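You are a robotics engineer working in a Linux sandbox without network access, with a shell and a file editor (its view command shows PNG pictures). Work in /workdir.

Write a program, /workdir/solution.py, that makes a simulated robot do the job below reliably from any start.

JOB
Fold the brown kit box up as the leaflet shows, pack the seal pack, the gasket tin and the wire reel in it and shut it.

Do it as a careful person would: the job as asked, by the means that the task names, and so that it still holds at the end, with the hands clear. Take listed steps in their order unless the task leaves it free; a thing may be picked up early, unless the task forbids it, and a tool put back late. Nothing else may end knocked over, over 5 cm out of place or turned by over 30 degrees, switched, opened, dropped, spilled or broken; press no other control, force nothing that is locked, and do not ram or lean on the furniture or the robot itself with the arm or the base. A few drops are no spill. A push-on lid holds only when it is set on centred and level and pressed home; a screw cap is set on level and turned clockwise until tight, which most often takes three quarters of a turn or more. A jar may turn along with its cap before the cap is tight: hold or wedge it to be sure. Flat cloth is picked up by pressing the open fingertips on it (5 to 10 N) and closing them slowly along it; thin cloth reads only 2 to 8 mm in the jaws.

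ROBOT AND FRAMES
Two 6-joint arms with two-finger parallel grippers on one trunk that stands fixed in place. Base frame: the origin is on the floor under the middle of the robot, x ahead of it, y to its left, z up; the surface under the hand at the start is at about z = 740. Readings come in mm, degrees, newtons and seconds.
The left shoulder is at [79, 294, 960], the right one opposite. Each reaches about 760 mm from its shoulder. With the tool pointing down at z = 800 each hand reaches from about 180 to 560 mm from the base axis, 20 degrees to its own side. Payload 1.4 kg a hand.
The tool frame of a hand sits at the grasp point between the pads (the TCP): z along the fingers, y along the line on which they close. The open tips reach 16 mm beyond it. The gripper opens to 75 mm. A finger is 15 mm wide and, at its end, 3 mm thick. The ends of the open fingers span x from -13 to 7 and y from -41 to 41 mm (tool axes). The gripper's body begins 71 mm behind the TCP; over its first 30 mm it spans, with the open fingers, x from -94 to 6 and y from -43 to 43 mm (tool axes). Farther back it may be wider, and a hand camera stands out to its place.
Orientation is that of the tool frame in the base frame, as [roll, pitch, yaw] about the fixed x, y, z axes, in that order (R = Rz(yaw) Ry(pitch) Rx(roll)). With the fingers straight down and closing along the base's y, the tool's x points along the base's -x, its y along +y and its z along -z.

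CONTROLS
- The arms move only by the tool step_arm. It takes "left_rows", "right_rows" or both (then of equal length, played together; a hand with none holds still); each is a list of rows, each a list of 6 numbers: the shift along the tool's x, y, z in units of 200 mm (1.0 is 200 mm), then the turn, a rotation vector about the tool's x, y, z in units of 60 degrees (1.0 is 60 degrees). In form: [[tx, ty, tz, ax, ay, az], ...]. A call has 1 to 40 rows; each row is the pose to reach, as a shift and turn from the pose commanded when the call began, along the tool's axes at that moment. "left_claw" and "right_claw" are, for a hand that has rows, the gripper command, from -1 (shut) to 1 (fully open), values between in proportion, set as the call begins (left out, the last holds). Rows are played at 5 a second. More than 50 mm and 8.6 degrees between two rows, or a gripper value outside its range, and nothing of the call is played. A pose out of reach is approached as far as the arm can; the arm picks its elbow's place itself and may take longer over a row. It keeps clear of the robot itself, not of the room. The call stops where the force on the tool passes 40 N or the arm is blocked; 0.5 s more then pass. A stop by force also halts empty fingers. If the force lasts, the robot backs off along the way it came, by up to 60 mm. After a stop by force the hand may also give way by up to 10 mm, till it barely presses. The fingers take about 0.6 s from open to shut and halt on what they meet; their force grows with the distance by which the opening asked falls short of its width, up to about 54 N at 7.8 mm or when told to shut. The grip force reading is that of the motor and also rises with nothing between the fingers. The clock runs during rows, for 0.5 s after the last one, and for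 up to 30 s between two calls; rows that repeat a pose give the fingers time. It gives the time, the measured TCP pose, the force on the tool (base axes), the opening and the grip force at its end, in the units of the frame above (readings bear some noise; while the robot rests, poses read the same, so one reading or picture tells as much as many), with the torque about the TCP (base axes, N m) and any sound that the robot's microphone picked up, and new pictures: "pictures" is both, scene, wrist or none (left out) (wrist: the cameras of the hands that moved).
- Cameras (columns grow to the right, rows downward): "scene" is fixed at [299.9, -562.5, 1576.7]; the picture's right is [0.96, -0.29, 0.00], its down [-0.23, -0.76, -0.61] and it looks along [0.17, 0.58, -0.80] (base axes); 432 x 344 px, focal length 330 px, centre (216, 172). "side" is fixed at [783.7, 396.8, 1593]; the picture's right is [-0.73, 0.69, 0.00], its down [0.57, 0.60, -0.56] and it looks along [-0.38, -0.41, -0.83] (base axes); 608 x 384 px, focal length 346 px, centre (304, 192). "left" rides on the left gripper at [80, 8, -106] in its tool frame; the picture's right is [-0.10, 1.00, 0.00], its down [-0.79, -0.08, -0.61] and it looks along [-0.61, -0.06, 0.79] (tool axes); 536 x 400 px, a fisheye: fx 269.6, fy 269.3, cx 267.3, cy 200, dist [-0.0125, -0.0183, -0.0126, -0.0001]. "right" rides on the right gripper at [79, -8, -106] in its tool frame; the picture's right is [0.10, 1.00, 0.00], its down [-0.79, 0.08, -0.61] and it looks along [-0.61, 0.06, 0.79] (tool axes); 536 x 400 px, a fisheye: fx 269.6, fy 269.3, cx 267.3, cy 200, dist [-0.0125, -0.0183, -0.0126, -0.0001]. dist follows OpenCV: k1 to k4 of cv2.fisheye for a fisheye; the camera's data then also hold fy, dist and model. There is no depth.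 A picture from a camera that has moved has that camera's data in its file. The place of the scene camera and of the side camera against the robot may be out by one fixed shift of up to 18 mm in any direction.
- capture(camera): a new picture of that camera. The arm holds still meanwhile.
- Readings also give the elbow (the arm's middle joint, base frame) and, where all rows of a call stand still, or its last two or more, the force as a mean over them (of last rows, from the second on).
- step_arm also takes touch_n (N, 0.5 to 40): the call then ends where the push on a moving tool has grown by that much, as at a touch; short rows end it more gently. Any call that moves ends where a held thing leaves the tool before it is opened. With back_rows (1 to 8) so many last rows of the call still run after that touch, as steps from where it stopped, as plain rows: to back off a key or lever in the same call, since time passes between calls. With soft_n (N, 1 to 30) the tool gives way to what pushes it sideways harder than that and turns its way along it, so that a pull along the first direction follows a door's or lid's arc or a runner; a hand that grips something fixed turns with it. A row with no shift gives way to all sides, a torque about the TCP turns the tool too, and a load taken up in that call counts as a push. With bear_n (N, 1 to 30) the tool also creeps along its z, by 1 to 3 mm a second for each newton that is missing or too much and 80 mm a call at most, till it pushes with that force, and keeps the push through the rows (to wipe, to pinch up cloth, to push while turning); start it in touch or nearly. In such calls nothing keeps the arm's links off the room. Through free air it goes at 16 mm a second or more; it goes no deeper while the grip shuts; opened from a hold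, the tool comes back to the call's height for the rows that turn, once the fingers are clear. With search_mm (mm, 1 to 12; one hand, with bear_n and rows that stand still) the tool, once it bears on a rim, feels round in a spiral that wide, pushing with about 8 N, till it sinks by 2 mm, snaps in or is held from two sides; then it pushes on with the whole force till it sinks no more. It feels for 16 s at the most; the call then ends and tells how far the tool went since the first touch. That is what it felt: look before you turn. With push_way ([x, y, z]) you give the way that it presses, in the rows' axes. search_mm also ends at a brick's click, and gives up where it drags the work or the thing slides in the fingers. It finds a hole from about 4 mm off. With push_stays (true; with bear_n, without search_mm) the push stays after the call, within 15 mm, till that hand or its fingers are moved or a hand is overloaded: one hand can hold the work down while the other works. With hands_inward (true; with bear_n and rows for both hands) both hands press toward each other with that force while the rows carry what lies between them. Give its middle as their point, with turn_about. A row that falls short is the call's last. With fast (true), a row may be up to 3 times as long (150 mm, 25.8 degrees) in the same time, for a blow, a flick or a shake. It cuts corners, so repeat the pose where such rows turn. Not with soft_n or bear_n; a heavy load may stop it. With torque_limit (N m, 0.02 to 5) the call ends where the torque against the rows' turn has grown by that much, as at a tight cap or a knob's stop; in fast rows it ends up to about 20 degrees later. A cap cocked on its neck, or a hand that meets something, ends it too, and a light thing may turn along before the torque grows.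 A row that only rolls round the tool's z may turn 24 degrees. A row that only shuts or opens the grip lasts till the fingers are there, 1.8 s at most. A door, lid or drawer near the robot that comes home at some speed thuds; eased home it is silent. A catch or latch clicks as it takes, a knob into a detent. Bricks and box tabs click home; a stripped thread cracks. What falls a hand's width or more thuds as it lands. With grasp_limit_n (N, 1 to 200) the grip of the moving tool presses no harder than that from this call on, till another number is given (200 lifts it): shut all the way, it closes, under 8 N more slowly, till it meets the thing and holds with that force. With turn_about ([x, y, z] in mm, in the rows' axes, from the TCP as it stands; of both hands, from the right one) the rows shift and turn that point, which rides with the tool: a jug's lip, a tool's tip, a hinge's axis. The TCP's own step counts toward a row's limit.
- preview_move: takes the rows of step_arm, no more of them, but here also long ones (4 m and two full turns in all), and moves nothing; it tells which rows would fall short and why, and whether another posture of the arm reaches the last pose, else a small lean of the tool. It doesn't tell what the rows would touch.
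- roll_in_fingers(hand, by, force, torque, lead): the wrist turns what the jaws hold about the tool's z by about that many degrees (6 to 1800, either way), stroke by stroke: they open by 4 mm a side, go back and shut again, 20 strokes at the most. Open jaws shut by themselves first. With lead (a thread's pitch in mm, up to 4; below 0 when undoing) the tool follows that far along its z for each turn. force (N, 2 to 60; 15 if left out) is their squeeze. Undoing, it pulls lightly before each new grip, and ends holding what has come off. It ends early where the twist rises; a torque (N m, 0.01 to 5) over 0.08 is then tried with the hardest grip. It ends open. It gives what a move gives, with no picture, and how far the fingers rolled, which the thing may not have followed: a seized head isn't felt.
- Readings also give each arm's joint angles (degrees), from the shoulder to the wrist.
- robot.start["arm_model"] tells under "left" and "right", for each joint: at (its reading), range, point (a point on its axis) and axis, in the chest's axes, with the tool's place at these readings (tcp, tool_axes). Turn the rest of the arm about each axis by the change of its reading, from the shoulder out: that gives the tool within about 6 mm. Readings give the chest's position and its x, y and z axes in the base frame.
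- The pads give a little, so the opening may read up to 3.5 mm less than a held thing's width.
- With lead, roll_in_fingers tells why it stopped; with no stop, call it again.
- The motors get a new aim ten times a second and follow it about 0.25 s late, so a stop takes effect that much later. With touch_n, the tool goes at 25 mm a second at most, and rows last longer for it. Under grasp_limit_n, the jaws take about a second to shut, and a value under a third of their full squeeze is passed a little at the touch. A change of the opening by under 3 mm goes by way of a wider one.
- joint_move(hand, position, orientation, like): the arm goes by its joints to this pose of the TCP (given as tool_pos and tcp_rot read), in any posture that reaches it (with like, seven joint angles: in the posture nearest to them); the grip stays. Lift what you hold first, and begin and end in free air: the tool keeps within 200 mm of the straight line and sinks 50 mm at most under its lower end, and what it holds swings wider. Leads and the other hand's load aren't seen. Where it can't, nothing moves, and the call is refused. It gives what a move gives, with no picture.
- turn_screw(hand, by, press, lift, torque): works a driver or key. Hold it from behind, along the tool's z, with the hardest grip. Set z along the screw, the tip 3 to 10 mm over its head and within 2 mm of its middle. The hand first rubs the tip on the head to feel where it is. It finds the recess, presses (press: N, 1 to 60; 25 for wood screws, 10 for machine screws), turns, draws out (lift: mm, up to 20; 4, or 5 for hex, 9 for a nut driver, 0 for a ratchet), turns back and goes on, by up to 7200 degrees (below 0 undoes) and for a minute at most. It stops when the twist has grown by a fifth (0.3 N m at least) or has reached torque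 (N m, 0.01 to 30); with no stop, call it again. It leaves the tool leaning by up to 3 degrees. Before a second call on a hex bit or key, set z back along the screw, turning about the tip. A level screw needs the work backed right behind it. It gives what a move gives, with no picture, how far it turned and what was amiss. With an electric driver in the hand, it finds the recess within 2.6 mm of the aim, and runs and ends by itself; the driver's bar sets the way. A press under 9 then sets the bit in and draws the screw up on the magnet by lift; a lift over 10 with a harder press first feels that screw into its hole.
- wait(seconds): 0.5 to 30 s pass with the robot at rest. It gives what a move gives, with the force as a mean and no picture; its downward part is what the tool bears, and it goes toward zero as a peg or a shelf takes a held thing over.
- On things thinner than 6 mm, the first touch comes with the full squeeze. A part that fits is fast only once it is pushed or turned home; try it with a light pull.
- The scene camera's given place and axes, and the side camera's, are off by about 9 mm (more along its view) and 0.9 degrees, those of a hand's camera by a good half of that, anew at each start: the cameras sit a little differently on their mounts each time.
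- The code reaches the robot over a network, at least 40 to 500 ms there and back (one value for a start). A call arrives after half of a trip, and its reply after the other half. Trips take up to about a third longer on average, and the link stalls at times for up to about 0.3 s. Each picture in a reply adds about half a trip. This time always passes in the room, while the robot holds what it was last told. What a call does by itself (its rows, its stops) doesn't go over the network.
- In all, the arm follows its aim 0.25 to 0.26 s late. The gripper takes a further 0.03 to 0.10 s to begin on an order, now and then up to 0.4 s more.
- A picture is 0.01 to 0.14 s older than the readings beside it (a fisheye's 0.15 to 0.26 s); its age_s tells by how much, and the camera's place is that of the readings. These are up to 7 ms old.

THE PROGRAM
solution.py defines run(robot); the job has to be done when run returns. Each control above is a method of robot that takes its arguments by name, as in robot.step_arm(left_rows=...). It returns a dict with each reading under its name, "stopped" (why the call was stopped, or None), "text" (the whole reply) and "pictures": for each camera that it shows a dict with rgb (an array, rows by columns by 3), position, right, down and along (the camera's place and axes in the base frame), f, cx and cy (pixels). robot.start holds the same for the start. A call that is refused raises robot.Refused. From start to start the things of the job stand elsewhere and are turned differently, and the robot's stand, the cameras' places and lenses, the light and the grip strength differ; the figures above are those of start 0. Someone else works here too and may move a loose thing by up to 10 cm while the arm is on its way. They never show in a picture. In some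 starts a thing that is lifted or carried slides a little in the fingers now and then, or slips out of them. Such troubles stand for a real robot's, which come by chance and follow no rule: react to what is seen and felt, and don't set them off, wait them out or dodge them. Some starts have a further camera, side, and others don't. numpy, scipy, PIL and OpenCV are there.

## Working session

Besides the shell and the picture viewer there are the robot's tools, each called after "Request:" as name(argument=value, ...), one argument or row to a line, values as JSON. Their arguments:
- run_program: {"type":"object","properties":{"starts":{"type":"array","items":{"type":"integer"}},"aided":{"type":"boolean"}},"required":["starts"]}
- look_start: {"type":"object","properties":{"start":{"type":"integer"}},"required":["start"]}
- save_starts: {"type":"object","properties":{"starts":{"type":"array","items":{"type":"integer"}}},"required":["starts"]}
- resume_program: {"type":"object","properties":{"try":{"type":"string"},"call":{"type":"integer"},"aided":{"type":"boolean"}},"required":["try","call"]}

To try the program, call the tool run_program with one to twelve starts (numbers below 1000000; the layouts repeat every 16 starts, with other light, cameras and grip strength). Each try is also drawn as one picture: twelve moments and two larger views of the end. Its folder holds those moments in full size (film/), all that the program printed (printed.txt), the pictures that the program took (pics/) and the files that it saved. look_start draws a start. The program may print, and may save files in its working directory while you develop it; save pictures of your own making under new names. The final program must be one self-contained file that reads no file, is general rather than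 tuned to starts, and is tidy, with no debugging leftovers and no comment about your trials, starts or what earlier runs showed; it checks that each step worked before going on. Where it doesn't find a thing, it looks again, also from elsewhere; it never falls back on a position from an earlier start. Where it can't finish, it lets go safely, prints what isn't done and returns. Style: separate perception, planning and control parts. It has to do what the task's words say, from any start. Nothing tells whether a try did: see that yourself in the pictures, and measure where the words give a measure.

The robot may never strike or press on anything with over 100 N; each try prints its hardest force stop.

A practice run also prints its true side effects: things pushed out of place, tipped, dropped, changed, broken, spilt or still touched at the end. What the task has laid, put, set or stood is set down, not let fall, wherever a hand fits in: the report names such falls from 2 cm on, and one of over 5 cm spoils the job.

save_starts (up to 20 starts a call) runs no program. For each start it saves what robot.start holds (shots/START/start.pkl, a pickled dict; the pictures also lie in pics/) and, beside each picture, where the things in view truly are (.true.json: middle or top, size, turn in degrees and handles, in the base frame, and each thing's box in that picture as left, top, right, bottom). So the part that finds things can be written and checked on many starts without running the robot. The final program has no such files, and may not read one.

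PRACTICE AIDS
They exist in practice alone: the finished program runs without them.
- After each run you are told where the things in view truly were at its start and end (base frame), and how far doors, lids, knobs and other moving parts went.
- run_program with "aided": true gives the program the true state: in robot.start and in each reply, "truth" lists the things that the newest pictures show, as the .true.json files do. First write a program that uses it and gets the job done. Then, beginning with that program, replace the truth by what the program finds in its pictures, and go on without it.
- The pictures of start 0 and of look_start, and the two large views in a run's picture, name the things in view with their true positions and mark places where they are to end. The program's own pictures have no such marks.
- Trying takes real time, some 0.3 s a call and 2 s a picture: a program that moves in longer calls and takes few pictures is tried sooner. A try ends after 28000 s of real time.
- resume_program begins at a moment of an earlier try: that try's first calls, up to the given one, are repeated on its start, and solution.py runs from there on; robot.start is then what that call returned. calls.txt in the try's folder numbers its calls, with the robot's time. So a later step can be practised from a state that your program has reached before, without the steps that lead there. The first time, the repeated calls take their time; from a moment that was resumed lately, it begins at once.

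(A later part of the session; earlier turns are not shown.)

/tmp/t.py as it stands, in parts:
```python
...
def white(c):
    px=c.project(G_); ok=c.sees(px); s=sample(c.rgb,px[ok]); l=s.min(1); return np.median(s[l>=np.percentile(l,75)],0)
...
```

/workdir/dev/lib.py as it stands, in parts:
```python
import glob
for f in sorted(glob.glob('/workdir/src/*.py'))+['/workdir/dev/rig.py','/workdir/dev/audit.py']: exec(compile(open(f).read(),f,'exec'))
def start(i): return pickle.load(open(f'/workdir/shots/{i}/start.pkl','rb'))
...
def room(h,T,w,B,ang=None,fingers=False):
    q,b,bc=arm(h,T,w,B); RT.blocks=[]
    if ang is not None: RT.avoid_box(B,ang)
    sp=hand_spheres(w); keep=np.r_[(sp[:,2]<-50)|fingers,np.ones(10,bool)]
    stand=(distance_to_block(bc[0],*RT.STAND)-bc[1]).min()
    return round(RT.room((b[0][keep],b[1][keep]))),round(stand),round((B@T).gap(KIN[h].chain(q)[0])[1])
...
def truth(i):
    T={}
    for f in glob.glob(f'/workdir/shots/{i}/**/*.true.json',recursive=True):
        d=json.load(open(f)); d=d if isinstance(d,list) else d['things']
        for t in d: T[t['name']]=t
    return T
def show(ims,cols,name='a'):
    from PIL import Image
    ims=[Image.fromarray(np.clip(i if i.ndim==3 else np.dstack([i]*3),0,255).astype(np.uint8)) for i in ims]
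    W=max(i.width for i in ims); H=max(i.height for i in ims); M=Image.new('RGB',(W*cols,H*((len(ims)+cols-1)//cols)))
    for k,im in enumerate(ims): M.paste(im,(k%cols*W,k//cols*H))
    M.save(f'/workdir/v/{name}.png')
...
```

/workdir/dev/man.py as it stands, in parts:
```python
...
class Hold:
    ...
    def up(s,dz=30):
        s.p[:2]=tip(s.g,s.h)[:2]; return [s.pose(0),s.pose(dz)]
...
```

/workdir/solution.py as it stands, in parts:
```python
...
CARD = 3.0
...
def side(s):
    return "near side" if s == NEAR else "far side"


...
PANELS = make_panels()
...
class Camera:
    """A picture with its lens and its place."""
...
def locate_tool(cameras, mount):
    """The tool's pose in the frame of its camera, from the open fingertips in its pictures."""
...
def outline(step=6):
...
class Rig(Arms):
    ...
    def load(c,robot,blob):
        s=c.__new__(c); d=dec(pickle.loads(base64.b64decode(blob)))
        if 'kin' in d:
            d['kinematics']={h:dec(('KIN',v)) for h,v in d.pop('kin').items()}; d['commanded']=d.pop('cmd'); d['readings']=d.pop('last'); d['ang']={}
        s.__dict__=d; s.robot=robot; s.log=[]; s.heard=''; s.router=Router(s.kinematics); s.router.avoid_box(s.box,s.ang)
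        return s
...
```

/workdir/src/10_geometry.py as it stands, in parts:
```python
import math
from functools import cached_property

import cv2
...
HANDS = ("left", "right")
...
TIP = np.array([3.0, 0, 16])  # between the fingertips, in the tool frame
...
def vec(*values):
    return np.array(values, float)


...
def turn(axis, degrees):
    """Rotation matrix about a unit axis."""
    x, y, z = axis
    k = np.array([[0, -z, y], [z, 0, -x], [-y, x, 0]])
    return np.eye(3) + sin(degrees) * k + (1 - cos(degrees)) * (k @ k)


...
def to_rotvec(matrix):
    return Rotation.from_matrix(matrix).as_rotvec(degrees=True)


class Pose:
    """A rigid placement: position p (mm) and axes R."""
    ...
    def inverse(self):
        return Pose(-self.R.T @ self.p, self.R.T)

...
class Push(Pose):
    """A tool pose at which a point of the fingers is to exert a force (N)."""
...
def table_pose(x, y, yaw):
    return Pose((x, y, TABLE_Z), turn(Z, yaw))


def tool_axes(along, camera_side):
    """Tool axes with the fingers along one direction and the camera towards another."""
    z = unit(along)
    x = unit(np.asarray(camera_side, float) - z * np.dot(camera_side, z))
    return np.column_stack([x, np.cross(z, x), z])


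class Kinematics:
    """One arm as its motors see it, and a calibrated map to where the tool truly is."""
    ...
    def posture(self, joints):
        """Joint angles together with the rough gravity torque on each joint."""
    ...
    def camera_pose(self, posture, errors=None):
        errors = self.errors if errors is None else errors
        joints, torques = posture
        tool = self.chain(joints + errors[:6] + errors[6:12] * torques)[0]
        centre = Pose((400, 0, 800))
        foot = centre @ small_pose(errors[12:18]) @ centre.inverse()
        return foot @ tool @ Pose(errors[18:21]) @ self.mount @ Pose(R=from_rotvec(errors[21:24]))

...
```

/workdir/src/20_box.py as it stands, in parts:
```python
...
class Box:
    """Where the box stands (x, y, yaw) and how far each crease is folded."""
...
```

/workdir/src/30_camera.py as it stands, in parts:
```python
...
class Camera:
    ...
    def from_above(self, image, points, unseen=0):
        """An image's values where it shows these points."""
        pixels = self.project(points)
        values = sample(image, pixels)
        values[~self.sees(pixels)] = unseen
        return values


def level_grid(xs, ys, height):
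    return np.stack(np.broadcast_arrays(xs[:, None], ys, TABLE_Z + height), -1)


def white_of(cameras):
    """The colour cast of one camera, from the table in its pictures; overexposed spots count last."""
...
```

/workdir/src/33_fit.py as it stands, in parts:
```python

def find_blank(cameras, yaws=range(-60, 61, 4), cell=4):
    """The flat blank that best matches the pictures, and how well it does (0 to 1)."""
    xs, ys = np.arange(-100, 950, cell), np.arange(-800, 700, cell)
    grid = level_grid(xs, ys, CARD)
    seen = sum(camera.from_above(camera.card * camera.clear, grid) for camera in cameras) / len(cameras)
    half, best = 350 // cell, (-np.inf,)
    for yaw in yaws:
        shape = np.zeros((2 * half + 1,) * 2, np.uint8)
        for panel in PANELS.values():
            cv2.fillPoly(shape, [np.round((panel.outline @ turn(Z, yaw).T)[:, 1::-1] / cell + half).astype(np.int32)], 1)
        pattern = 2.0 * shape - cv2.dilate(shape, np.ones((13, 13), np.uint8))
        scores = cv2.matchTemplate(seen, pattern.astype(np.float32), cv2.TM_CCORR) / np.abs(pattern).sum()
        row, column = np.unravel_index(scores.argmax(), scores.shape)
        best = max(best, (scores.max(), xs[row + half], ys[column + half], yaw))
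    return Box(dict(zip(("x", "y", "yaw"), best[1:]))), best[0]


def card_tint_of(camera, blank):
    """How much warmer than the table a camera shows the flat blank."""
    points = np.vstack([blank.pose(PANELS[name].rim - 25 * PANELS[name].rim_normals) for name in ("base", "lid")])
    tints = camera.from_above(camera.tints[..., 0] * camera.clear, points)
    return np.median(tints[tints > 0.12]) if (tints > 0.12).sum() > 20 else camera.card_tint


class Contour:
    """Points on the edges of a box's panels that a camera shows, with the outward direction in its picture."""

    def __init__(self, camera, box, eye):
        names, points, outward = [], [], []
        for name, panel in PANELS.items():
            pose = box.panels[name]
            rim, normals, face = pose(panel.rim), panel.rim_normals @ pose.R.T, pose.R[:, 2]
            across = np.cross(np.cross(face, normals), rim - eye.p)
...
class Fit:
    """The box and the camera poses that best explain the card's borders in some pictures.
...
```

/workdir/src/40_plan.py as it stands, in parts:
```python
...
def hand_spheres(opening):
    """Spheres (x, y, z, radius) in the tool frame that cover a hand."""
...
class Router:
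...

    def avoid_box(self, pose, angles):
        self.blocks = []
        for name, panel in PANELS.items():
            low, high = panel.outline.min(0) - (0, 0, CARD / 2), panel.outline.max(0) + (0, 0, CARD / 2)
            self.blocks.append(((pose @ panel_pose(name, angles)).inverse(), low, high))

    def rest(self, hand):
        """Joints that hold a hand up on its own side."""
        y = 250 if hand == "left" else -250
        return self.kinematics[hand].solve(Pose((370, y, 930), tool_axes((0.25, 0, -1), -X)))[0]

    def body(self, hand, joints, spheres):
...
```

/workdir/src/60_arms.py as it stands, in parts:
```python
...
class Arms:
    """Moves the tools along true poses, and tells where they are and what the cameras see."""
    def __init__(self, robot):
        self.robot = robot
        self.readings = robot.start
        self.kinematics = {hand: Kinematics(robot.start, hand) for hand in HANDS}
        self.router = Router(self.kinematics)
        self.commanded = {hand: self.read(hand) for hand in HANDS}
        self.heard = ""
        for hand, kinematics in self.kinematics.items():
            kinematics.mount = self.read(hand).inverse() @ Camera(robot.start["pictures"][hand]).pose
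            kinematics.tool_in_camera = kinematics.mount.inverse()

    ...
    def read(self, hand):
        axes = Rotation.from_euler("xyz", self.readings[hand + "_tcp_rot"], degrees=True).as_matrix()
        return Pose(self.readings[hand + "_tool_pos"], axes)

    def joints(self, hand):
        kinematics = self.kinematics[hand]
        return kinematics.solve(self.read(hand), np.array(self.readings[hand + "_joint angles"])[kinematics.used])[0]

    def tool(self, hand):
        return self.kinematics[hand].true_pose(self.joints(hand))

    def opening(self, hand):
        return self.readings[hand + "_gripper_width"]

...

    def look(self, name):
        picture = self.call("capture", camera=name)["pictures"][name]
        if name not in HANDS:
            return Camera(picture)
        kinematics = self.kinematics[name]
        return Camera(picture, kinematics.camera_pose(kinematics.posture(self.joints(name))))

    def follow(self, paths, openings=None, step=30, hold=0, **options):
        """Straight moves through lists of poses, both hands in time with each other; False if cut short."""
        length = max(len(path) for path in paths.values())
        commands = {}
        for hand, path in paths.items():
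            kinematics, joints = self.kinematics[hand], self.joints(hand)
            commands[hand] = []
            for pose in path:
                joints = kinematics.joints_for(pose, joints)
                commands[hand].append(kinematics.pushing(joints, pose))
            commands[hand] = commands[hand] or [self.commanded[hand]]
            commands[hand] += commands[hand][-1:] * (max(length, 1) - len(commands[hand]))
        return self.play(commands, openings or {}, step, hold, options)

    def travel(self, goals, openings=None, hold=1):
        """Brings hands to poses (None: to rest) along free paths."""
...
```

View /workdir/v/a.png

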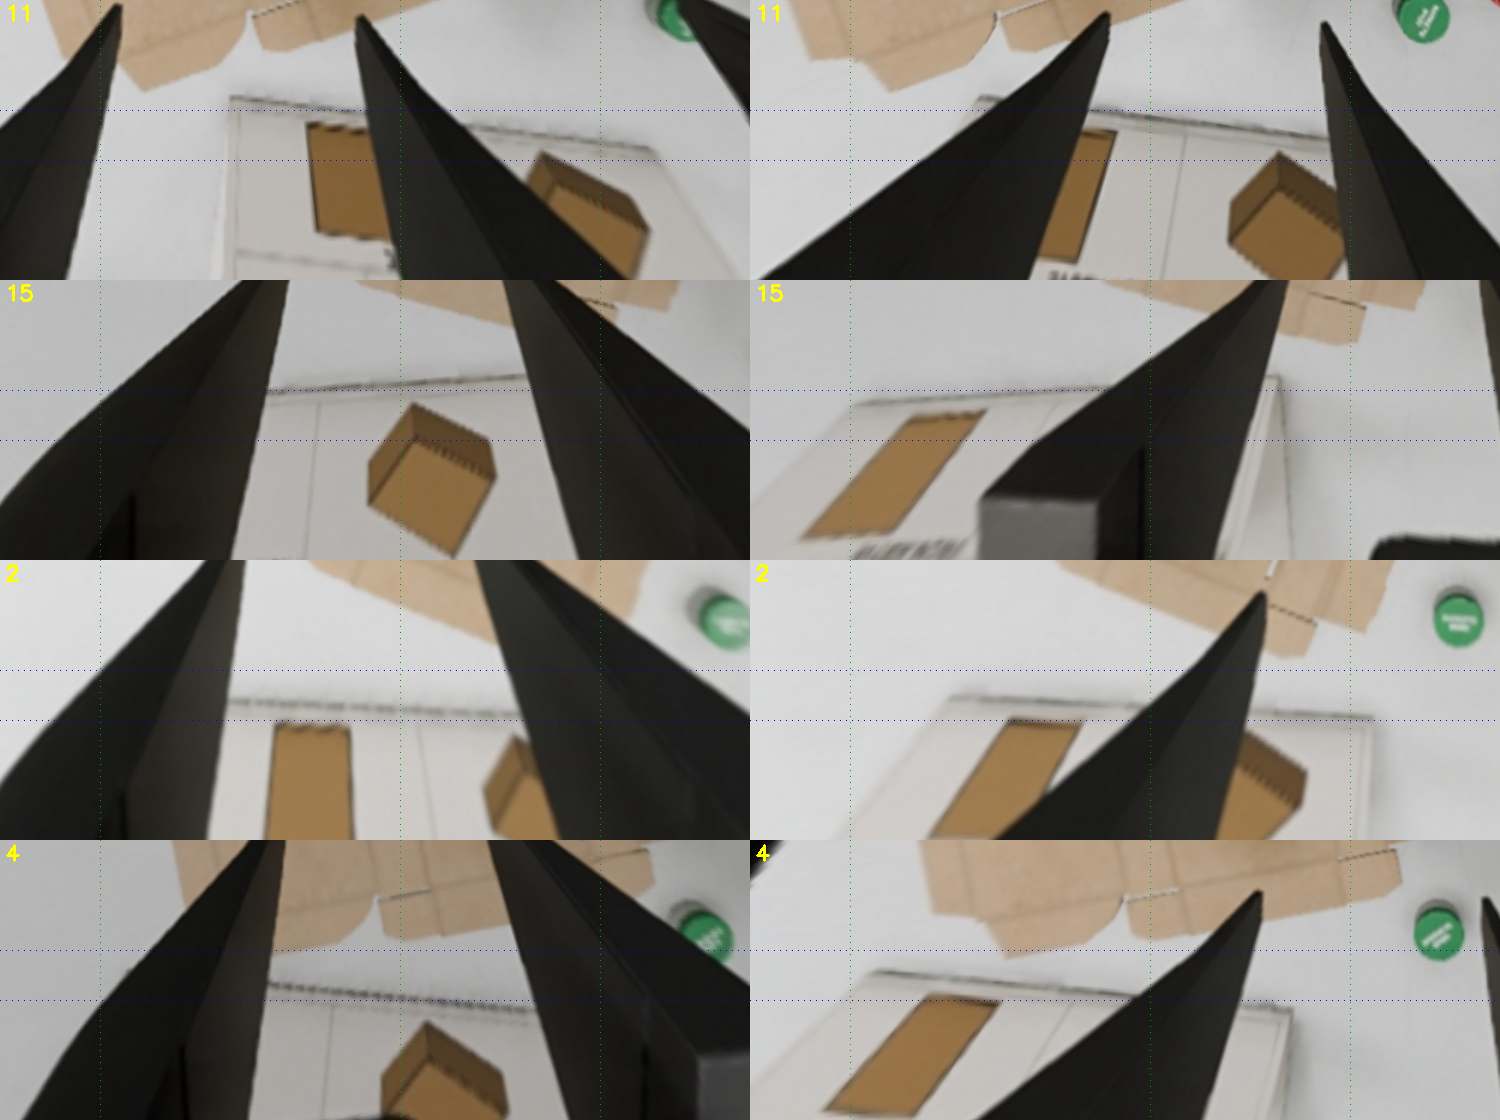

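```bash
cd /workdir
cp dev/rig.py old/rig2.py; cp dev/man.py old/man.py
python3 - <<'E'
s=open('src/33_fit.py').read()
a=s.index('def find_blank'); b=s.index('def card_tint_of')
s=s[:a]+'''def find_blank(cameras, near=Box({"x": 420, "y": -40}), reach=300, turns=60):
    """The flat blank that best matches the pictures, and how well it does (0 to 1)."""
    cell, half, best = 4, 88, (-np.inf,)
    offsets = cell * np.arange(-half - reach // cell, half + reach // cell + 1)
    xs, ys = near["x"] + offsets, near["y"] + offsets
    seen = sum(camera.from_above(camera.card * camera.clear, level_grid(xs, ys, CARD)) for camera in cameras) / len(cameras)
    for yaw in near["yaw"] + np.arange(-turns, turns + 1, 3):
        shape = np.zeros((2 * half + 1,) * 2, np.uint8)
        for panel in PANELS.values():
            cv2.fillPoly(shape, [np.round((panel.outline @ turn(Z, yaw).T)[:, 1::-1] / cell + half).astype(np.int32)], 1)
        pattern = 2.0 * shape - cv2.dilate(shape, np.ones((13, 13), np.uint8))
        scores = cv2.matchTemplate(seen, pattern.astype(np.float32), cv2.TM_CCORR) / np.abs(pattern).sum()
        row, column = np.unravel_index(scores.argmax(), scores.shape)
        best = max(best, (scores.max(), xs[row + half], ys[column + half], yaw))
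    return Box(dict(zip(("x", "y", "yaw"), best[1:]))), best[0]


'''+s[b:]
open('src/33_fit.py','w').write(s)
s=open('src/60_arms.py').read()
a=s.index('    def look(self'); b=s.index('    def follow')
s=s[:a]+'''    def spheres(self):
        """Centres and radii of spheres that cover both arms."""
        bodies = [self.router.body(hand, self.joints(hand), hand_spheres(self.opening(hand))) for hand in HANDS]
        return np.vstack([centres for centres, _ in bodies]), np.concatenate([radii for _, radii in bodies])

'''+s[b:]
s=s.replace('''        self.readings = robot.start
''','''        self.readings = {name: value for name, value in robot.start.items() if name != "pictures"}
''')
open('src/60_arms.py','w').write(s.rstrip()+'\n')
s=open('src/40_plan.py').read()
a=s.index('    def avoid_box'); b=s.index('    def rest')
s=s[:a]+'''    def avoid_box(self, box):
        self.blocks = [(box.panels[name].inverse(), panel.outline.min(0) - CARD / 2 * Z, panel.outline.max(0) + CARD / 2 * Z)
                       for name, panel in PANELS.items()]

'''+s[b:]
open('src/40_plan.py','w').write(s)
s=open('src/10_geometry.py').read()
s=s.replace('import math\n','import math\nfrom collections import namedtuple\n')
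open('src/10_geometry.py','w').write(s)
E
cat > src/36_calibrate.py <<'E'


Shot = namedtuple("Shot", "hand picture posture robot")
Sighting = namedtuple("Sighting", "hand posture eye weights")


def sight_blank(shot, camera, blank):
    """A hand camera's pose in the frame of the flat blank, with weights that tell how sure it is; or None."""
    spread = np.repeat((20.0, 3.0), 3)
    fit = Fit([camera], find_blank([camera], blank, 60, 9)[0], {}, spread[2:4], reaches=(16, 12, 8, 5, 3, 3))
    if fit.quality < 0.6 or fit.matched < 50:
        return None
    doubt = np.linalg.inv(4 * fit.information[-6:, -6:] + np.eye(6)) * np.outer(spread, spread)
    doubt += np.diag(np.repeat((0.4, 0.08), 3) ** 2)
    return Sighting(shot.hand, shot.posture, fit.box.pose.inverse() @ fit.eyes[0], np.linalg.cholesky(np.linalg.inv(doubt)).T)


def calibrate(kinematics, groups):
    """The arms' errors at which each group of sightings agrees on one place of the blank.

    Also gives that place for the last group, and how badly its sightings still disagree (about 1 is good).
    """
    count = len(Kinematics.SPREAD)

    def unpack(x):
        errors = {hand: x[k * count:(k + 1) * count] * Kinematics.SPREAD for k, hand in enumerate(HANDS)}
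        return errors, x[2 * count:].reshape(-1, 3) * (20, 20, 5)

    def misfits(x):
        errors, places = unpack(x)
        parts = [x[:2 * count]]
        for place, sightings in zip(places, groups):
            for s in sightings:
                miss = (table_pose(*place) @ s.eye).inverse() @ kinematics[s.hand].camera_pose(s.posture, errors[s.hand])
                parts.append(s.weights @ np.r_[miss.p, to_rotvec(miss.R)])
        return np.concatenate(parts)

    first = [kinematics[hand].errors / Kinematics.SPREAD for hand in HANDS]
    for sightings in groups:
        blank = kinematics[sightings[0].hand].camera_pose(sightings[0].posture) @ sightings[0].eye.inverse()
        first.append(vec(*blank.p[:2], to_rotvec(blank.R)[2]) / (20, 20, 5))
    result = least_squares(misfits, np.concatenate(first), loss="soft_l1", f_scale=2, max_nfev=15)
    errors, places = unpack(result.x)
    return errors, Box(dict(zip(("x", "y", "yaw"), places[-1]))), np.sqrt(np.mean(result.fun[-6 * len(groups[-1]):] ** 2))
E
cat > src/65_eyes.py <<'E'


class Eyes:
    """Takes pictures with the hand cameras, and learns their colours and their true places."""

    def __init__(self, arms):
        self.arms = arms
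        self.white = dict.fromkeys(HANDS, (1, 1, 1))
        self.card_tint = dict.fromkeys(HANDS, 0.27)
        self.groups = []

    def shoot(self, hand):
        picture = self.arms.call("capture", camera=hand)["pictures"][hand]
        return Shot(hand, picture, self.arms.kinematics[hand].posture(self.arms.joints(hand)), self.arms.spheres())

    def develop(self, shot):
        pose = self.arms.kinematics[shot.hand].camera_pose(shot.posture)
        camera = Camera(shot.picture, pose, self.white[shot.hand], self.card_tint[shot.hand])
        centres, radii = shot.robot
        apart = np.linalg.norm(centres - pose.p, axis=1) > radii + 25
        camera.robot = centres[apart], radii[apart]
        return camera

    def look(self, hand):
        return self.develop(self.shoot(hand))

    def tour(self, views, opening=75):
        """Pictures from a list of views, each a pose for one hand or for both."""
        shots = []
        for poses in views:
            self.arms.travel(poses, dict.fromkeys(poses, opening), hold=2)
            shots += [self.shoot(hand) for hand in poses]
        return shots

    def learn_colours(self, shots):
        """Balances the cameras' colours, and gives the flat blank as they roughly show it (None if they don't)."""
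        for hand in HANDS:
            self.white[hand] = white_of([Camera(shot.picture) for shot in shots if shot.hand == hand])
        blank, match = find_blank([self.develop(shot) for shot in shots])
        for hand in HANDS:
            self.card_tint[hand] = card_tint_of([self.develop(shot) for shot in shots if shot.hand == hand], blank)
        return blank if match > 0.2 else None

    def learn_arms(self, shots, blank):
        """Calibrates the arms on pictures of the flat blank, and gives its place (None if they disagree)."""
        sightings = [s for s in (sight_blank(shot, self.develop(shot), blank) for shot in shots) if s]
        if any(sum(s.hand == hand for s in sightings) < 2 for hand in HANDS):
            return None
        errors, blank, misfit = calibrate(self.arms.kinematics, self.groups + [sightings])
        if misfit > 2:
            return None
        self.groups.append(sightings)
        for hand, kinematics in self.arms.kinematics.items():
            kinematics.errors = errors[hand]
            cameras = [self.develop(shot) for shot in shots if shot.hand == hand]
            kinematics.tool_in_camera = locate_tool(cameras, kinematics.mount) or kinematics.tool_in_camera
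        return blank
E
python3 - <<'E'
s=open('/workdir/src/33_fit.py').read()
a=s.index('def card_tint_of'); b=s.index('class Contour')
s=s[:a]+'''def card_tint_of(cameras, blank):
    """How much warmer than the table one camera shows the flat blank."""
    points = np.vstack([blank.pose(PANELS[name].rim - 35 * PANELS[name].rim_normals) for name in ("base", "lid")])
    tints = np.concatenate([camera.from_above(camera.tints[..., 0] * camera.clear, points) for camera in cameras])
    return np.median(tints[tints > 0.12]) if (tints > 0.12).sum() > 20 else cameras[0].card_tint


'''+s[b:]
open('/workdir/src/33_fit.py','w').write(s)
E
cat > src/50_views.py <<'E'


# ---------------------------------------------------------------- planning: where the hands go

def hand_pose(frame, place, along, camera_side, point=TIP, force=None):
    """The tool pose that puts a point of the fingers at a place; all is given in a frame."""
    R = tool_axes(along, camera_side)
    pose = frame @ Pose(np.asarray(place, float) - R @ point, R)
    return pose if force is None else Push(pose, frame.R @ force, point)


def view_pair(frame, u, v, z, lean_u, lean_v, swing):
    """Mirrored poses for both hands; the cameras are swung outwards from the robot's side."""
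    return {hand: hand_pose(frame, (u, m * v, z), (lean_u, -m * lean_v, -1), turn(Z, -m * swing) @ -X)
            for hand, m in zip(HANDS, (1, -1))}


def survey_views(shift=0):
    """High views that together cover the table."""
    frame = table_pose(400 + shift, -50, 0)
    return [view_pair(frame, *view) for view in
            ((0, 400, 200, 0.1, 0, 90), (20, 200, 190, 0.15, 0.2, 80), (10, 170, 220, 0.45, 0, 0))]


def calibration_views(blank):
    """Varied close views of the flat blank."""
    frame = table_pose(max(blank["x"], 420), blank["y"] - 30, 0)
    return [view_pair(frame, *view) for view in
            ((-40, 120, 130, 0.1, 0.6, 50), (20, 120, 110, 0.4, 0.5, 10), (-80, 130, 110, 0.1, 0.2, -30),
             (-80, 110, 90, -0.1, 0.9, 70), (-50, 150, 160, 0.1, 0.1, 70))]
E
cat > dev/rig.py <<'E'


import pickle, time, base64, io, sys, zlib
np.set_printoptions(precision=1, suppress=True, linewidth=170)
TN={'right side':'near side','left side':'far side','right front ear':'near front ear','left front ear':'far front ear','right back ear':'near back ear','left back ear':'far back ear','front wall':'front wall','wall top':'wall top','inner wall':'inner wall','back wall':'back wall','lid':'lid','lid flap':'flap','right lid wing':'near wing','left lid wing':'far wing'}
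AB=dict(zip(TN.values(),'nS fS nFE fFE nBE fBE FW WT IW BW LID FL nW fW'.split()))
class _P(pickle.Pickler):
    def persistent_id(s,o):
        if isinstance(o,Proxy): return 'ROBOT'
        return o.__name__ if isinstance(o,type) and globals().get(o.__name__) is o and o.__module__==Pose.__module__ else None
class _U(pickle.Unpickler):
    def persistent_load(s,p): return s.robot if p=='ROBOT' else globals()[p]
def dumps(o): b=io.BytesIO(); _P(b).dump(o); return b.getvalue()
def loads(b,robot=None): u=_U(io.BytesIO(b)); u.robot=robot; return u.load()
Shot.__module__=Sighting.__module__=Pose.__module__
class Proxy:
    """counts calls, keeps truth, prints odd reply lines"""
    def __init__(s,robot,calls=0): s.robot=robot; s.start=robot.start; s.Refused=robot.Refused; s.calls=calls; s.truth={}; s.clock=0; s.note(robot.start)
    def note(s,rep):
        s.clock=rep.get('clock',s.clock)
        for t in rep.get('truth') or []: s.truth[t['name']]=dict(t,call=s.calls)
    def __getattr__(s,control):
        def call(**kw):
            rep=getattr(s.robot,control)(**kw); s.calls+=1; s.note(rep)
            if control!='capture':
                extra=[l[:110] for l in rep['text'].split('\n') if not l.startswith(('left_','right_','chest','clock','left joints','right joints','stops so far','hardest press'))]
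                if extra: print('  #',s.calls,extra)
            return rep
        return call
    def box(s,since=0):
        b=s.truth.get('brown kit box')
        if not b: return {}
        v=dict(x=b['centre'][0],y=b['centre'][1],yaw=b['yaw']%360-180)
        v.update({n:s.truth['brown kit box '+k]['now'] for k,n in TN.items() if s.truth.get('brown kit box '+k,{'call':-1})['call']>=since})
        return v
LOG=[]
_shoot=Eyes.shoot
def shoot(s,hand):
    shot=_shoot(s,hand); r=s.arms.robot
    LOG.append(dict(call=r.calls,shot=shot,truth=dict(r.truth),box=r.box(),pose=s.arms.kinematics[hand].camera_pose(shot.posture),white=s.white[hand],tint=s.card_tint[hand],tool=s.arms.tool(hand))); return shot
Eyes.shoot=shoot
_cal=calibrate
def calibrate(k,g):
    r=_cal(k,g); print('calib',[len(x) for x in g],'misfit %.2f'%r[2]); return r
def dump(): open('log.pkl','wb').write(dumps(LOG))
def xyy(b): return vec(b['x'],b['y'],b['yaw'])
E
cat > dev/e.py <<'E'
def run(robot):
    r=Proxy(robot); arms=Arms(r); eyes=Eyes(arms); print('t0',time.time()%10000)
    shots=eyes.tour(survey_views()); b=eyes.learn_colours(shots); print(xyy(b),eyes.card_tint)
    b=eyes.learn_arms(shots,b); print(xyy(b)-xyy(r.box()))
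    open('state_a.pkl','wb').write(dumps(eyes))
    T=lambda n,dx,dy,z: hand_pose(table_pose(max(r.truth[n]['centre'][0]+dx,300),r.truth[n]['centre'][1]+dy,0),(0,0,z),(.15,0,-1),Y*np.sign(dy))
    eyes.tour([{'left':T('seal pack',0,-30,90),'right':T('wire reel',0,-10,90)},{'left':T('gasket tin',-20,10,90)}])
    shots=eyes.tour(calibration_views(b)); b=eyes.learn_arms(shots,b); print(xyy(b)-xyy(r.box()),r.clock,time.time()%10000)
    open('state_b.pkl','wb').write(dumps(eyes)); dump()
E
cat > dev/mk.py <<'E'
import sys,glob,base64,zlib
# mk.py [exp.py [state.pkl...]]   (no argument: the final program)
s=''.join(open(f).read() for f in sorted(glob.glob('/workdir/src/*.py')))
if len(sys.argv)>1:
    s+=open('/workdir/dev/rig.py').read()
    if len(sys.argv)>2: s+='\nSTATE=zlib.decompress(base64.b64decode(%r))\n'%base64.b64encode(zlib.compress(open(sys.argv[2],'rb').read()))
    s+=open(sys.argv[1]).read()
compile(s,'s','exec'); open('/workdir/solution.py','w').write(s)
E
sed -i "s#,'/workdir/dev/audit.py'##; /^def chk/,+1d; /^def G(/d; s/RT.avoid_box(B,ang)/RT.avoid_box(Box(dict(ang,x=B.p[0],y=B.p[1],yaw=to_rotvec(B.R)[2])))/" dev/lib.py
cat >> dev/lib.py <<'E'
def rd(run,name='log'): return loads(open(glob.glob(f'/workdir/runs/{run}*/{name}.pkl')[0],'rb').read())
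def cam_of(e,eyes=None):
    if eyes: return eyes.develop(e['shot'])
    c=Camera(e['shot'].picture,e['pose'],e['white'],e['tint']); ce,ra=e['shot'].robot; k=np.linalg.norm(ce-c.pose.p,axis=1)>ra+25; c.robot=ce[k],ra[k]; return c
E
cat > /tmp/m.py <<'E'
exec(open('/workdir/dev/lib.py').read())
I=Pose()
for vs in (survey_views(),calibration_views(Box(dict(x=420,y=20))),calibration_views(Box(dict(x=480,y=-100)))):
    for v in vs: print([room(h,Push(v[h],(0,0,0)),75,I) for h in HANDS],apart(Push(v['left'],(0,0,0)),Push(v['right'],(0,0,0)),I,75,75))
    print()
E
python3 /tmp/m.py; python3 dev/mk.py dev/e.py
```

```text
Traceback (most recent call last):
  File "/tmp/m.py", line 1, in <module>
    exec(open('/workdir/dev/lib.py').read())
    ~~~~^^^^^^^^^^^^^^^^^^^^^^^^^^^^^^^^^^^^
  File "<string>", line 5
    print(label,worst([audit(KIN,B,{h:(B@T,w) for h,(T,w) in st.items()},ang,skip) for st,ang in states],n))
IndentationError: unexpected indent
```

```bash
cd /workdir; sed -i '/print(label,worst/d' dev/lib.py; python3 /tmp/m.py
```

```text
[(171, 160, 0), (171, 162, 0)] (551, 551)
[(179, 177, 0), (179, 177, 0)] (220, 220)
[(152, 152, 0), (152, 152, 0)] (215, 215)

[(105, 105, 0), (105, 105, 0)] (131, 131)
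[(104, 104, 0), (104, 104, 0)] (164, 164)
[(81, 81, 0), (81, 81, 0)] (188, 188)
[(89, 89, 0), (89, 89, 0)] (152, 152)
[(129, 125, 0), (129, 125, 0)] (93, 93)

[(161, 161, 0), (161, 161, 0)] (131, 131)
[(145, 163, 0), (145, 163, 0)] (164, 164)
[(123, 123, 0), (123, 123, 0)] (188, 188)
[(119, 149, 0), (119, 149, 0)] (152, 152)
[(181, 181, 0), (181, 181, 0)] (93, 93)
```

Request:
run_program(
  starts=[1,6,11,15],
  aided=true,
)

```text
start 1: the program ran to its end; ended at 56 s after 29 calls; force stops 0; side effects: none; picture: runs/054_start1/film.png
truly, at the start (base frame, mm): brown kit box middle [488.0, -76.0, 741.0], turned 176.0 degrees; seal pack middle [503.0, 232.0, 750.0], turned 154.0 degrees; brown kit box inside top [488.0, -78.0, 743.0], turned 176.0 degrees; gasket tin middle [624.0, 199.0, 749.0], turned 80.0 degrees; wire reel middle [545.0, -496.0, 749.0], turned -138.0 degrees; brown kit box right back ear middle [369.0, -174.0, 741.0], turned to 0.0 degrees (shut 90.0, open 0.0); brown kit box right side middle [377.0, -68.0, 741.0], turned to 0.0 degrees (shut 90.0, open 0.0); diaphragm middle [470.0, 525.0, 751.0], turned -90.0 degrees; brown kit box right lid wing middle [372.0, -279.0, 741.0], turned to 0.0 degrees (shut 90.0, open 0.0); ring nut middle [425.0, 620.0, 748.0], turned -90.0 degrees; brown kit box back wall middle [480.0, -182.0, 741.0], turned to -0.0 degrees (shut 90.0, open 0.0); brown kit box right front ear middle [385.0, 39.0, 741.0], turned to -0.0 degrees (shut 90.0, open 0.0); scrap tray middle [530.0, 385.0, 752.0], turned -90.0 degrees; brown kit box lid middle [473.0, -283.0, 741.0], turned to 0.0 degrees (shut 90.0, open 0.0); brown kit box front wall middle [495.0, 30.0, 741.0], turned to -0.0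 degrees (shut 90.0, open 0.0); brown kit box wall top middle [497.0, 58.0, 741.0], turned to -0.0 degrees (shut 90.0, open 0.0)
truly, at the end (base frame, mm): brown kit box middle [488.0, -76.0, 741.0], turned 176.0 degrees; seal pack middle [503.0, 232.0, 750.0], turned 154.0 degrees; brown kit box inside top [488.0, -78.0, 743.0], turned 176.0 degrees; gasket tin middle [624.0, 199.0, 749.0], turned 80.0 degrees; wire reel middle [545.0, -496.0, 749.0], turned -138.0 degrees; brown kit box lid middle [473.0, -283.0, 741.0], turned to 0.0 degrees (shut 90.0, open 0.0); brown kit box right front ear middle [385.0, 39.0, 741.0], turned to -0.0 degrees (shut 90.0, open 0.0); brown kit box right lid wing middle [372.0, -279.0, 741.0], turned to 0.0 degrees (shut 90.0, open 0.0); brown kit box front wall middle [495.0, 30.0, 741.0], turned to -0.0 degrees (shut 90.0, open 0.0); brown kit box wall top middle [497.0, 58.0, 741.0], turned to -0.0 degrees (shut 90.0, open 0.0); brown kit box back wall middle [480.0, -182.0, 741.0], turned to -0.0 degrees (shut 90.0, open 0.0); brown kit box inner wall middle [499.0, 85.0, 741.0], turned to 0.0 degrees (shut 90.0, open 0.0); brown kit box right back ear middle [369.0, -174.0, 741.0], turned to 0.0 degrees (shut 90.0, open 0.0); brown kit box lid flap middle [466.0, -379.0, 741.0], turned to 0.0 degrees (shut 90.0, open 0.0); brown kit box right side middle [377.0, -68.0, 741.0], turned to 0.0 degrees (shut 90.0, open 0.0); brown kit box left lid wing middle [573.0, -293.0, 741.0], turned to 0.0 degrees (shut 90.0, open 0.0)
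truly, parts that move: brown kit box right back ear turns from 90 (shut) to 0 (open) degrees: 0 at the start, 0 to 0 on the way, 0 at the end; brown kit box right side turns from 90 (shut) to 0 (open) degrees: 0 at the start, 0 to 0 on the way, 0 at the end; brown kit box right lid wing turns from 90 (shut) to 0 (open) degrees: 0 at the start, 0 to 0 on the way, 0 at the end; brown kit box back wall turns from 90 (shut) to 0 (open) degrees: -0 at the start, -0 to -0 on the way, -0 at the end; brown kit box right front ear turns from 90 (shut) to 0 (open) degrees: -0 at the start, -0 to -0 on the way, -0 at the end; brown kit box lid turns from 90 (shut) to 0 (open) degrees: 0 at the start, 0 to 0 on the way, 0 at the end; brown kit box front wall turns from 90 (shut) to 0 (open) degrees: -0 at the start, -0 to -0 on the way, -0 at the end; brown kit box wall top turns from 90 (shut) to 0 (open) degrees: -0 at the start, -0 to -0 on the way, -0 at the end
t0 9096.2600004673
[492. -80.  -6.] {'left': np.float32(0.24392916), 'right': np.float32(0.24442427)}
calib [6] misfit 0.58
[-11.4 -12.8  -1.7]
calib [6, 10] misfit 1.01
[-12.1  -8.2  -1. ] 55.7 9230.173822402954

start 6: the program ran to its end; ended at 49 s after 29 calls; force stops 0; side effects: none; picture: runs/054_start6/film.png
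truly, at the start (base frame, mm): brown kit box middle [422.0, -48.0, 741.0], turned -167.0 degrees; seal pack middle [295.0, 268.0, 750.0], turned -109.0 degrees; brown kit box inside top [423.0, -50.0, 743.0], turned -167.0 degrees; gasket tin middle [499.0, 295.0, 749.0], turned 12.0 degrees; wire reel middle [388.0, -380.0, 749.0], turned 29.0 degrees; brown kit box right back ear middle [339.0, -177.0, 741.0], turned to 0.0 degrees (shut 90.0, open 0.0); brown kit box inner wall middle [385.0, 109.0, 741.0], turned to 0.0 degrees (shut 90.0, open 0.0); brown kit box wall top middle [391.0, 82.0, 741.0], turned to -0.0 degrees (shut 90.0, open 0.0); brown kit box right lid wing middle [373.0, -276.0, 741.0], turned to 0.0 degrees (shut 90.0, open 0.0); brown kit box back wall middle [447.0, -151.0, 741.0], turned to -0.0 degrees (shut 90.0, open 0.0); brown kit box right side middle [314.0, -74.0, 741.0], turned to 0.0 degrees (shut 90.0, open 0.0); brown kit box front wall middle [398.0, 55.0, 741.0], turned to -0.0 degrees (shut 90.0, open 0.0); brown kit box lid middle [471.0, -250.0, 741.0], turned to 0.0 degrees (shut 90.0, open 0.0); brown kit box right front ear middle [289.0, 31.0, 741.0], turned to -0.0 degrees (shut 90.0, open 0.0); brown kit box left front ear middle [505.0, 82.0, 741.0], turned to -0.0 degrees (shut 90.0, open 0.0); brown kit box left back ear middle [555.0, -125.0, 741.0], turned to 0.0 degrees (shut 90.0, open 0.0)
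truly, at the end (base frame, mm): brown kit box middle [422.0, -48.0, 741.0], turned -167.0 degrees; seal pack middle [295.0, 268.0, 750.0], turned -109.0 degrees; brown kit box inside top [423.0, -50.0, 743.0], turned -167.0 degrees; gasket tin middle [499.0, 295.0, 749.0], turned 12.0 degrees; wire reel middle [388.0, -380.0, 749.0], turned 29.0 degrees; brown kit box wall top middle [391.0, 82.0, 741.0], turned to -0.0 degrees (shut 90.0, open 0.0); brown kit box front wall middle [398.0, 55.0, 741.0], turned to -0.0 degrees (shut 90.0, open 0.0); brown kit box inner wall middle [385.0, 109.0, 741.0], turned to 0.0 degrees (shut 90.0, open 0.0); brown kit box right lid wing middle [373.0, -276.0, 741.0], turned to 0.0 degrees (shut 90.0, open 0.0); brown kit box right back ear middle [339.0, -177.0, 741.0], turned to 0.0 degrees (shut 90.0, open 0.0); brown kit box lid middle [471.0, -250.0, 741.0], turned to 0.0 degrees (shut 90.0, open 0.0); brown kit box right front ear middle [289.0, 31.0, 741.0], turned to -0.0 degrees (shut 90.0, open 0.0); brown kit box back wall middle [447.0, -151.0, 741.0], turned to -0.0 degrees (shut 90.0, open 0.0); brown kit box left front ear middle [505.0, 82.0, 741.0], turned to -0.0 degrees (shut 90.0, open 0.0); brown kit box right side middle [314.0, -74.0, 741.0], turned to 0.0 degrees (shut 90.0, open 0.0); brown kit box lid flap middle [493.0, -343.0, 741.0], turned to 0.0 degrees (shut 90.0, open 0.0)
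truly, parts that move: brown kit box right back ear turns from 90 (shut) to 0 (open) degrees: 0 at the start, 0 to 0 on the way, 0 at the end; brown kit box inner wall turns from 90 (shut) to 0 (open) degrees: 0 at the start, 0 to 0 on the way, 0 at the end; brown kit box wall top turns from 90 (shut) to 0 (open) degrees: -0 at the start, -0 to -0 on the way, -0 at the end; brown kit box right lid wing turns from 90 (shut) to 0 (open) degrees: 0 at the start, 0 to 0 on the way, 0 at the end; brown kit box back wall turns from 90 (shut) to 0 (open) degrees: -0 at the start, -0 to -0 on the way, -0 at the end; brown kit box right side turns from 90 (shut) to 0 (open) degrees: 0 at the start, 0 to 0 on the way, 0 at the end; brown kit box front wall turns from 90 (shut) to 0 (open) degrees: -0 at the start, -0 to -0 on the way, -0 at the end; brown kit box lid turns from 90 (shut) to 0 (open) degrees: 0 at the start, 0 to 0 on the way, 0 at the end
t0 9096.4872174263
[424. -56.  12.] {'left': np.float32(0.29221514), 'right': np.float32(0.29117545)}
calib [6] misfit 0.68
[-7.3  6.8  1. ]
calib [6, 10] misfit 0.81
[-6.9 11.   1.8] 48.5 9231.03210735321

start 11: the program ran to its end; ended at 50 s after 29 calls; force stops 0; side effects: none; picture: runs/054_start11/film.png
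truly, at the start (base frame, mm): brown kit box middle [325.0, -53.0, 741.0], turned -160.0 degrees; seal pack middle [272.0, 235.0, 750.0], turned 14.0 degrees; brown kit box inside top [325.0, -54.0, 743.0], turned -160.0 degrees; gasket tin middle [443.0, 264.0, 749.0], turned -27.0 degrees; wire reel middle [350.0, -468.0, 749.0], turned 81.0 degrees; brown kit box wall top middle [278.0, 73.0, 741.0], turned to -0.0 degrees (shut 90.0, open 0.0); brown kit box front wall middle [288.0, 47.0, 741.0], turned to -0.0 degrees (shut 90.0, open 0.0); brown kit box inner wall middle [269.0, 99.0, 741.0], turned to 0.0 degrees (shut 90.0, open 0.0); brown kit box left front ear middle [392.0, 86.0, 741.0], turned to -0.0 degrees (shut 90.0, open 0.0); brown kit box left side middle [429.0, -15.0, 741.0], turned to 0.0 degrees (shut 90.0, open 0.0); brown kit box right front ear middle [183.0, 10.0, 741.0], turned to -0.0 degrees (shut 90.0, open 0.0); brown kit box right back ear middle [257.0, -190.0, 741.0], turned to 0.0 degrees (shut 90.0, open 0.0); brown kit box back wall middle [361.0, -153.0, 741.0], turned to -0.0 degrees (shut 90.0, open 0.0); brown kit box right side middle [220.0, -91.0, 741.0], turned to 0.0 degrees (shut 90.0, open 0.0); brown kit box right lid wing middle [302.0, -285.0, 741.0], turned to 0.0 degrees (shut 90.0, open 0.0); brown kit box lid middle [396.0, -247.0, 741.0], turned to 0.0 degrees (shut 90.0, open 0.0)
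truly, at the end (base frame, mm): brown kit box middle [325.0, -53.0, 741.0], turned -160.0 degrees; seal pack middle [272.0, 235.0, 750.0], turned 14.0 degrees; brown kit box inside top [325.0, -54.0, 743.0], turned -160.0 degrees; gasket tin middle [443.0, 264.0, 749.0], turned -27.0 degrees; wire reel middle [350.0, -468.0, 749.0], turned 81.0 degrees; brown kit box lid middle [396.0, -247.0, 741.0], turned to 0.0 degrees (shut 90.0, open 0.0); brown kit box left front ear middle [392.0, 86.0, 741.0], turned to -0.0 degrees (shut 90.0, open 0.0); brown kit box back wall middle [361.0, -153.0, 741.0], turned to -0.0 degrees (shut 90.0, open 0.0); brown kit box front wall middle [288.0, 47.0, 741.0], turned to -0.0 degrees (shut 90.0, open 0.0); brown kit box wall top middle [278.0, 73.0, 741.0], turned to -0.0 degrees (shut 90.0, open 0.0); brown kit box right lid wing middle [302.0, -285.0, 741.0], turned to 0.0 degrees (shut 90.0, open 0.0); brown kit box left side middle [429.0, -15.0, 741.0], turned to 0.0 degrees (shut 90.0, open 0.0); brown kit box inner wall middle [269.0, 99.0, 741.0], turned to 0.0 degrees (shut 90.0, open 0.0); brown kit box left lid wing middle [491.0, -216.0, 741.0], turned to 0.0 degrees (shut 90.0, open 0.0); brown kit box lid flap middle [429.0, -338.0, 741.0], turned to 0.0 degrees (shut 90.0, open 0.0); brown kit box right back ear middle [257.0, -190.0, 741.0], turned to 0.0 degrees (shut 90.0, open 0.0)
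truly, parts that move: brown kit box wall top turns from 90 (shut) to 0 (open) degrees: -0 at the start, -0 to -0 on the way, -0 at the end; brown kit box front wall turns from 90 (shut) to 0 (open) degrees: -0 at the start, -0 to -0 on the way, -0 at the end; brown kit box inner wall turns from 90 (shut) to 0 (open) degrees: 0 at the start, 0 to 0 on the way, 0 at the end; brown kit box left front ear turns from 90 (shut) to 0 (open) degrees: -0 at the start, -0 to -0 on the way, -0 at the end; brown kit box left side turns from 90 (shut) to 0 (open) degrees: 0 at the start, 0 to 0 on the way, 0 at the end; brown kit box right front ear turns from 90 (shut) to 0 (open) degrees: -0 at the start, -0 to -0 on the way, -0 at the end; brown kit box right back ear turns from 90 (shut) to 0 (open) degrees: 0 at the start, 0 to 0 on the way, 0 at the end; brown kit box back wall turns from 90 (shut) to 0 (open) degrees: -0 at the start, -0 to -0 on the way, -0 at the end
t0 9096.25760436058
[320. -64.  24.] {'left': np.float32(0.34208745), 'right': np.float32(0.3475109)}
calib [6] misfit 0.50
[-5.7 -3.9 -1.5]
calib [6, 10] misfit 0.77
[-2.  -3.4 -1.2] 49.5 9219.616647720337

start 15: the program ran to its end; ended at 65 s after 29 calls; force stops 0; side effects: none; picture: runs/054_start15/film.png
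truly, at the start (base frame, mm): brown kit box middle [343.0, 107.0, 741.0], turned 165.0 degrees; seal pack middle [313.0, 372.0, 750.0], turned 19.0 degrees; brown kit box inside top [343.0, 106.0, 743.0], turned 165.0 degrees; gasket tin middle [515.0, 379.0, 749.0], turned -76.0 degrees; wire reel middle [254.0, -435.0, 749.0], turned -21.0 degrees; brown kit box back wall middle [316.0, 4.0, 741.0], turned to -0.0 degrees (shut 90.0, open 0.0); brown kit box right front ear middle [263.0, 240.0, 741.0], turned to -0.0 degrees (shut 90.0, open 0.0); brown kit box wall top middle [378.0, 237.0, 741.0], turned to -0.0 degrees (shut 90.0, open 0.0); brown kit box front wall middle [370.0, 210.0, 741.0], turned to -0.0 degrees (shut 90.0, open 0.0); brown kit box right back ear middle [209.0, 33.0, 741.0], turned to 0.0 degrees (shut 90.0, open 0.0); brown kit box inner wall middle [385.0, 263.0, 741.0], turned to -0.0 degrees (shut 90.0, open 0.0); brown kit box lid middle [290.0, -93.0, 741.0], turned to 0.0 degrees (shut 90.0, open 0.0); brown kit box right lid wing middle [192.0, -70.0, 741.0], turned to 0.0 degrees (shut 90.0, open 0.0); brown kit box right side middle [236.0, 136.0, 741.0], turned to 0.0 degrees (shut 90.0, open 0.0); brown kit box left back ear middle [423.0, -23.0, 741.0], turned to 0.0 degrees (shut 90.0, open 0.0); brown kit box left lid wing middle [387.0, -122.0, 741.0], turned to 0.0 degrees (shut 90.0, open 0.0)
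truly, at the end (base frame, mm): brown kit box middle [343.0, 107.0, 741.0], turned 165.0 degrees; seal pack middle [313.0, 372.0, 750.0], turned 19.0 degrees; brown kit box inside top [343.0, 106.0, 743.0], turned 165.0 degrees; gasket tin middle [515.0, 379.0, 749.0], turned -76.0 degrees; wire reel middle [254.0, -435.0, 749.0], turned -21.0 degrees; brown kit box wall top middle [378.0, 237.0, 741.0], turned to -0.0 degrees (shut 90.0, open 0.0); brown kit box front wall middle [370.0, 210.0, 741.0], turned to -0.0 degrees (shut 90.0, open 0.0); brown kit box inner wall middle [385.0, 263.0, 741.0], turned to -0.0 degrees (shut 90.0, open 0.0); brown kit box left lid wing middle [387.0, -122.0, 741.0], turned to 0.0 degrees (shut 90.0, open 0.0); brown kit box left back ear middle [423.0, -23.0, 741.0], turned to 0.0 degrees (shut 90.0, open 0.0); brown kit box lid middle [290.0, -93.0, 741.0], turned to 0.0 degrees (shut 90.0, open 0.0); brown kit box back wall middle [316.0, 4.0, 741.0], turned to -0.0 degrees (shut 90.0, open 0.0); brown kit box left front ear middle [478.0, 183.0, 741.0], turned to -0.0 degrees (shut 90.0, open 0.0); brown kit box right front ear middle [263.0, 240.0, 741.0], turned to -0.0 degrees (shut 90.0, open 0.0); brown kit box lid flap middle [265.0, -186.0, 741.0], turned to 0.0 degrees (shut 90.0, open 0.0); brown kit box left side middle [451.0, 79.0, 741.0], turned to 0.0 degrees (shut 90.0, open 0.0)
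truly, parts that move: brown kit box back wall turns from 90 (shut) to 0 (open) degrees: -0 at the start, -0 to -0 on the way, -0 at the end; brown kit box right front ear turns from 90 (shut) to 0 (open) degrees: -0 at the start, -0 to -0 on the way, -0 at the end; brown kit box wall top turns from 90 (shut) to 0 (open) degrees: -0 at the start, -0 to -0 on the way, -0 at the end; brown kit box front wall turns from 90 (shut) to 0 (open) degrees: -0 at the start, -0 to -0 on the way, -0 at the end; brown kit box right back ear turns from 90 (shut) to 0 (open) degrees: 0 at the start, 0 to 0 on the way, 0 at the end; brown kit box inner wall turns from 90 (shut) to 0 (open) degrees: -0 at the start, -0 to -0 on the way, -0 at the end; brown kit box lid turns from 90 (shut) to 0 (open) degrees: 0 at the start, 0 to 0 on the way, 0 at the end; brown kit box right lid wing turns from 90 (shut) to 0 (open) degrees: 0 at the start, 0 to 0 on the way, 0 at the end
t0 9097.393596887589
[348. 100. -15.] {'left': np.float32(0.31454262), 'right': np.float32(0.30611116)}
calib [6] misfit 0.70
[-1.6  2.7  1.1]
calib [6, 10] misfit 0.85
[-3.8  1.9  0.9] 63.7 9236.352664232254
```

```bash
cd /workdir; cat > /tmp/m.py <<'E'
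exec(open('/workdir/dev/lib.py').read())
np.set_printoptions(precision=2)
S0=Kinematics.SPREAD.copy()
for st in (1,6,11,15):
    eyes=rd(f'054_start{st}/','state_b'); L=rd(f'054_start{st}/'); K=eyes.arms.kinematics; tb=xyy(L[-1]['box'])
    print(st,K['left'].errors[12:],'\n  ',K['right'].errors[12:])
    for sb,sr in ((6,.6),(2,.6),(2,.2),(.5,.05)):
        S=S0.copy(); S[12:15]=sb; S[15:18]=sr; Kinematics.SPREAD=S
        e,b,m=_cal(K,[eyes.groups[0]+eyes.groups[1]]); print('   ',sb,sr,round(m,2),xyy(b)-tb)
    Kinematics.SPREAD=S0
L=rd('054_start15/'); show([cam_of(e).rgb for e in L[:9]],3)
E
python3 /tmp/m.py
```

```text
Traceback (most recent call last):
  File "/tmp/m.py", line 5, in <module>
    eyes=rd(f'054_start{st}/','state_b'); L=rd(f'054_start{st}/'); K=eyes.arms.kinematics; tb=xyy(L[-1]['box'])
  File "<string>", line 37, in rd
IndexError: list index out of range
```

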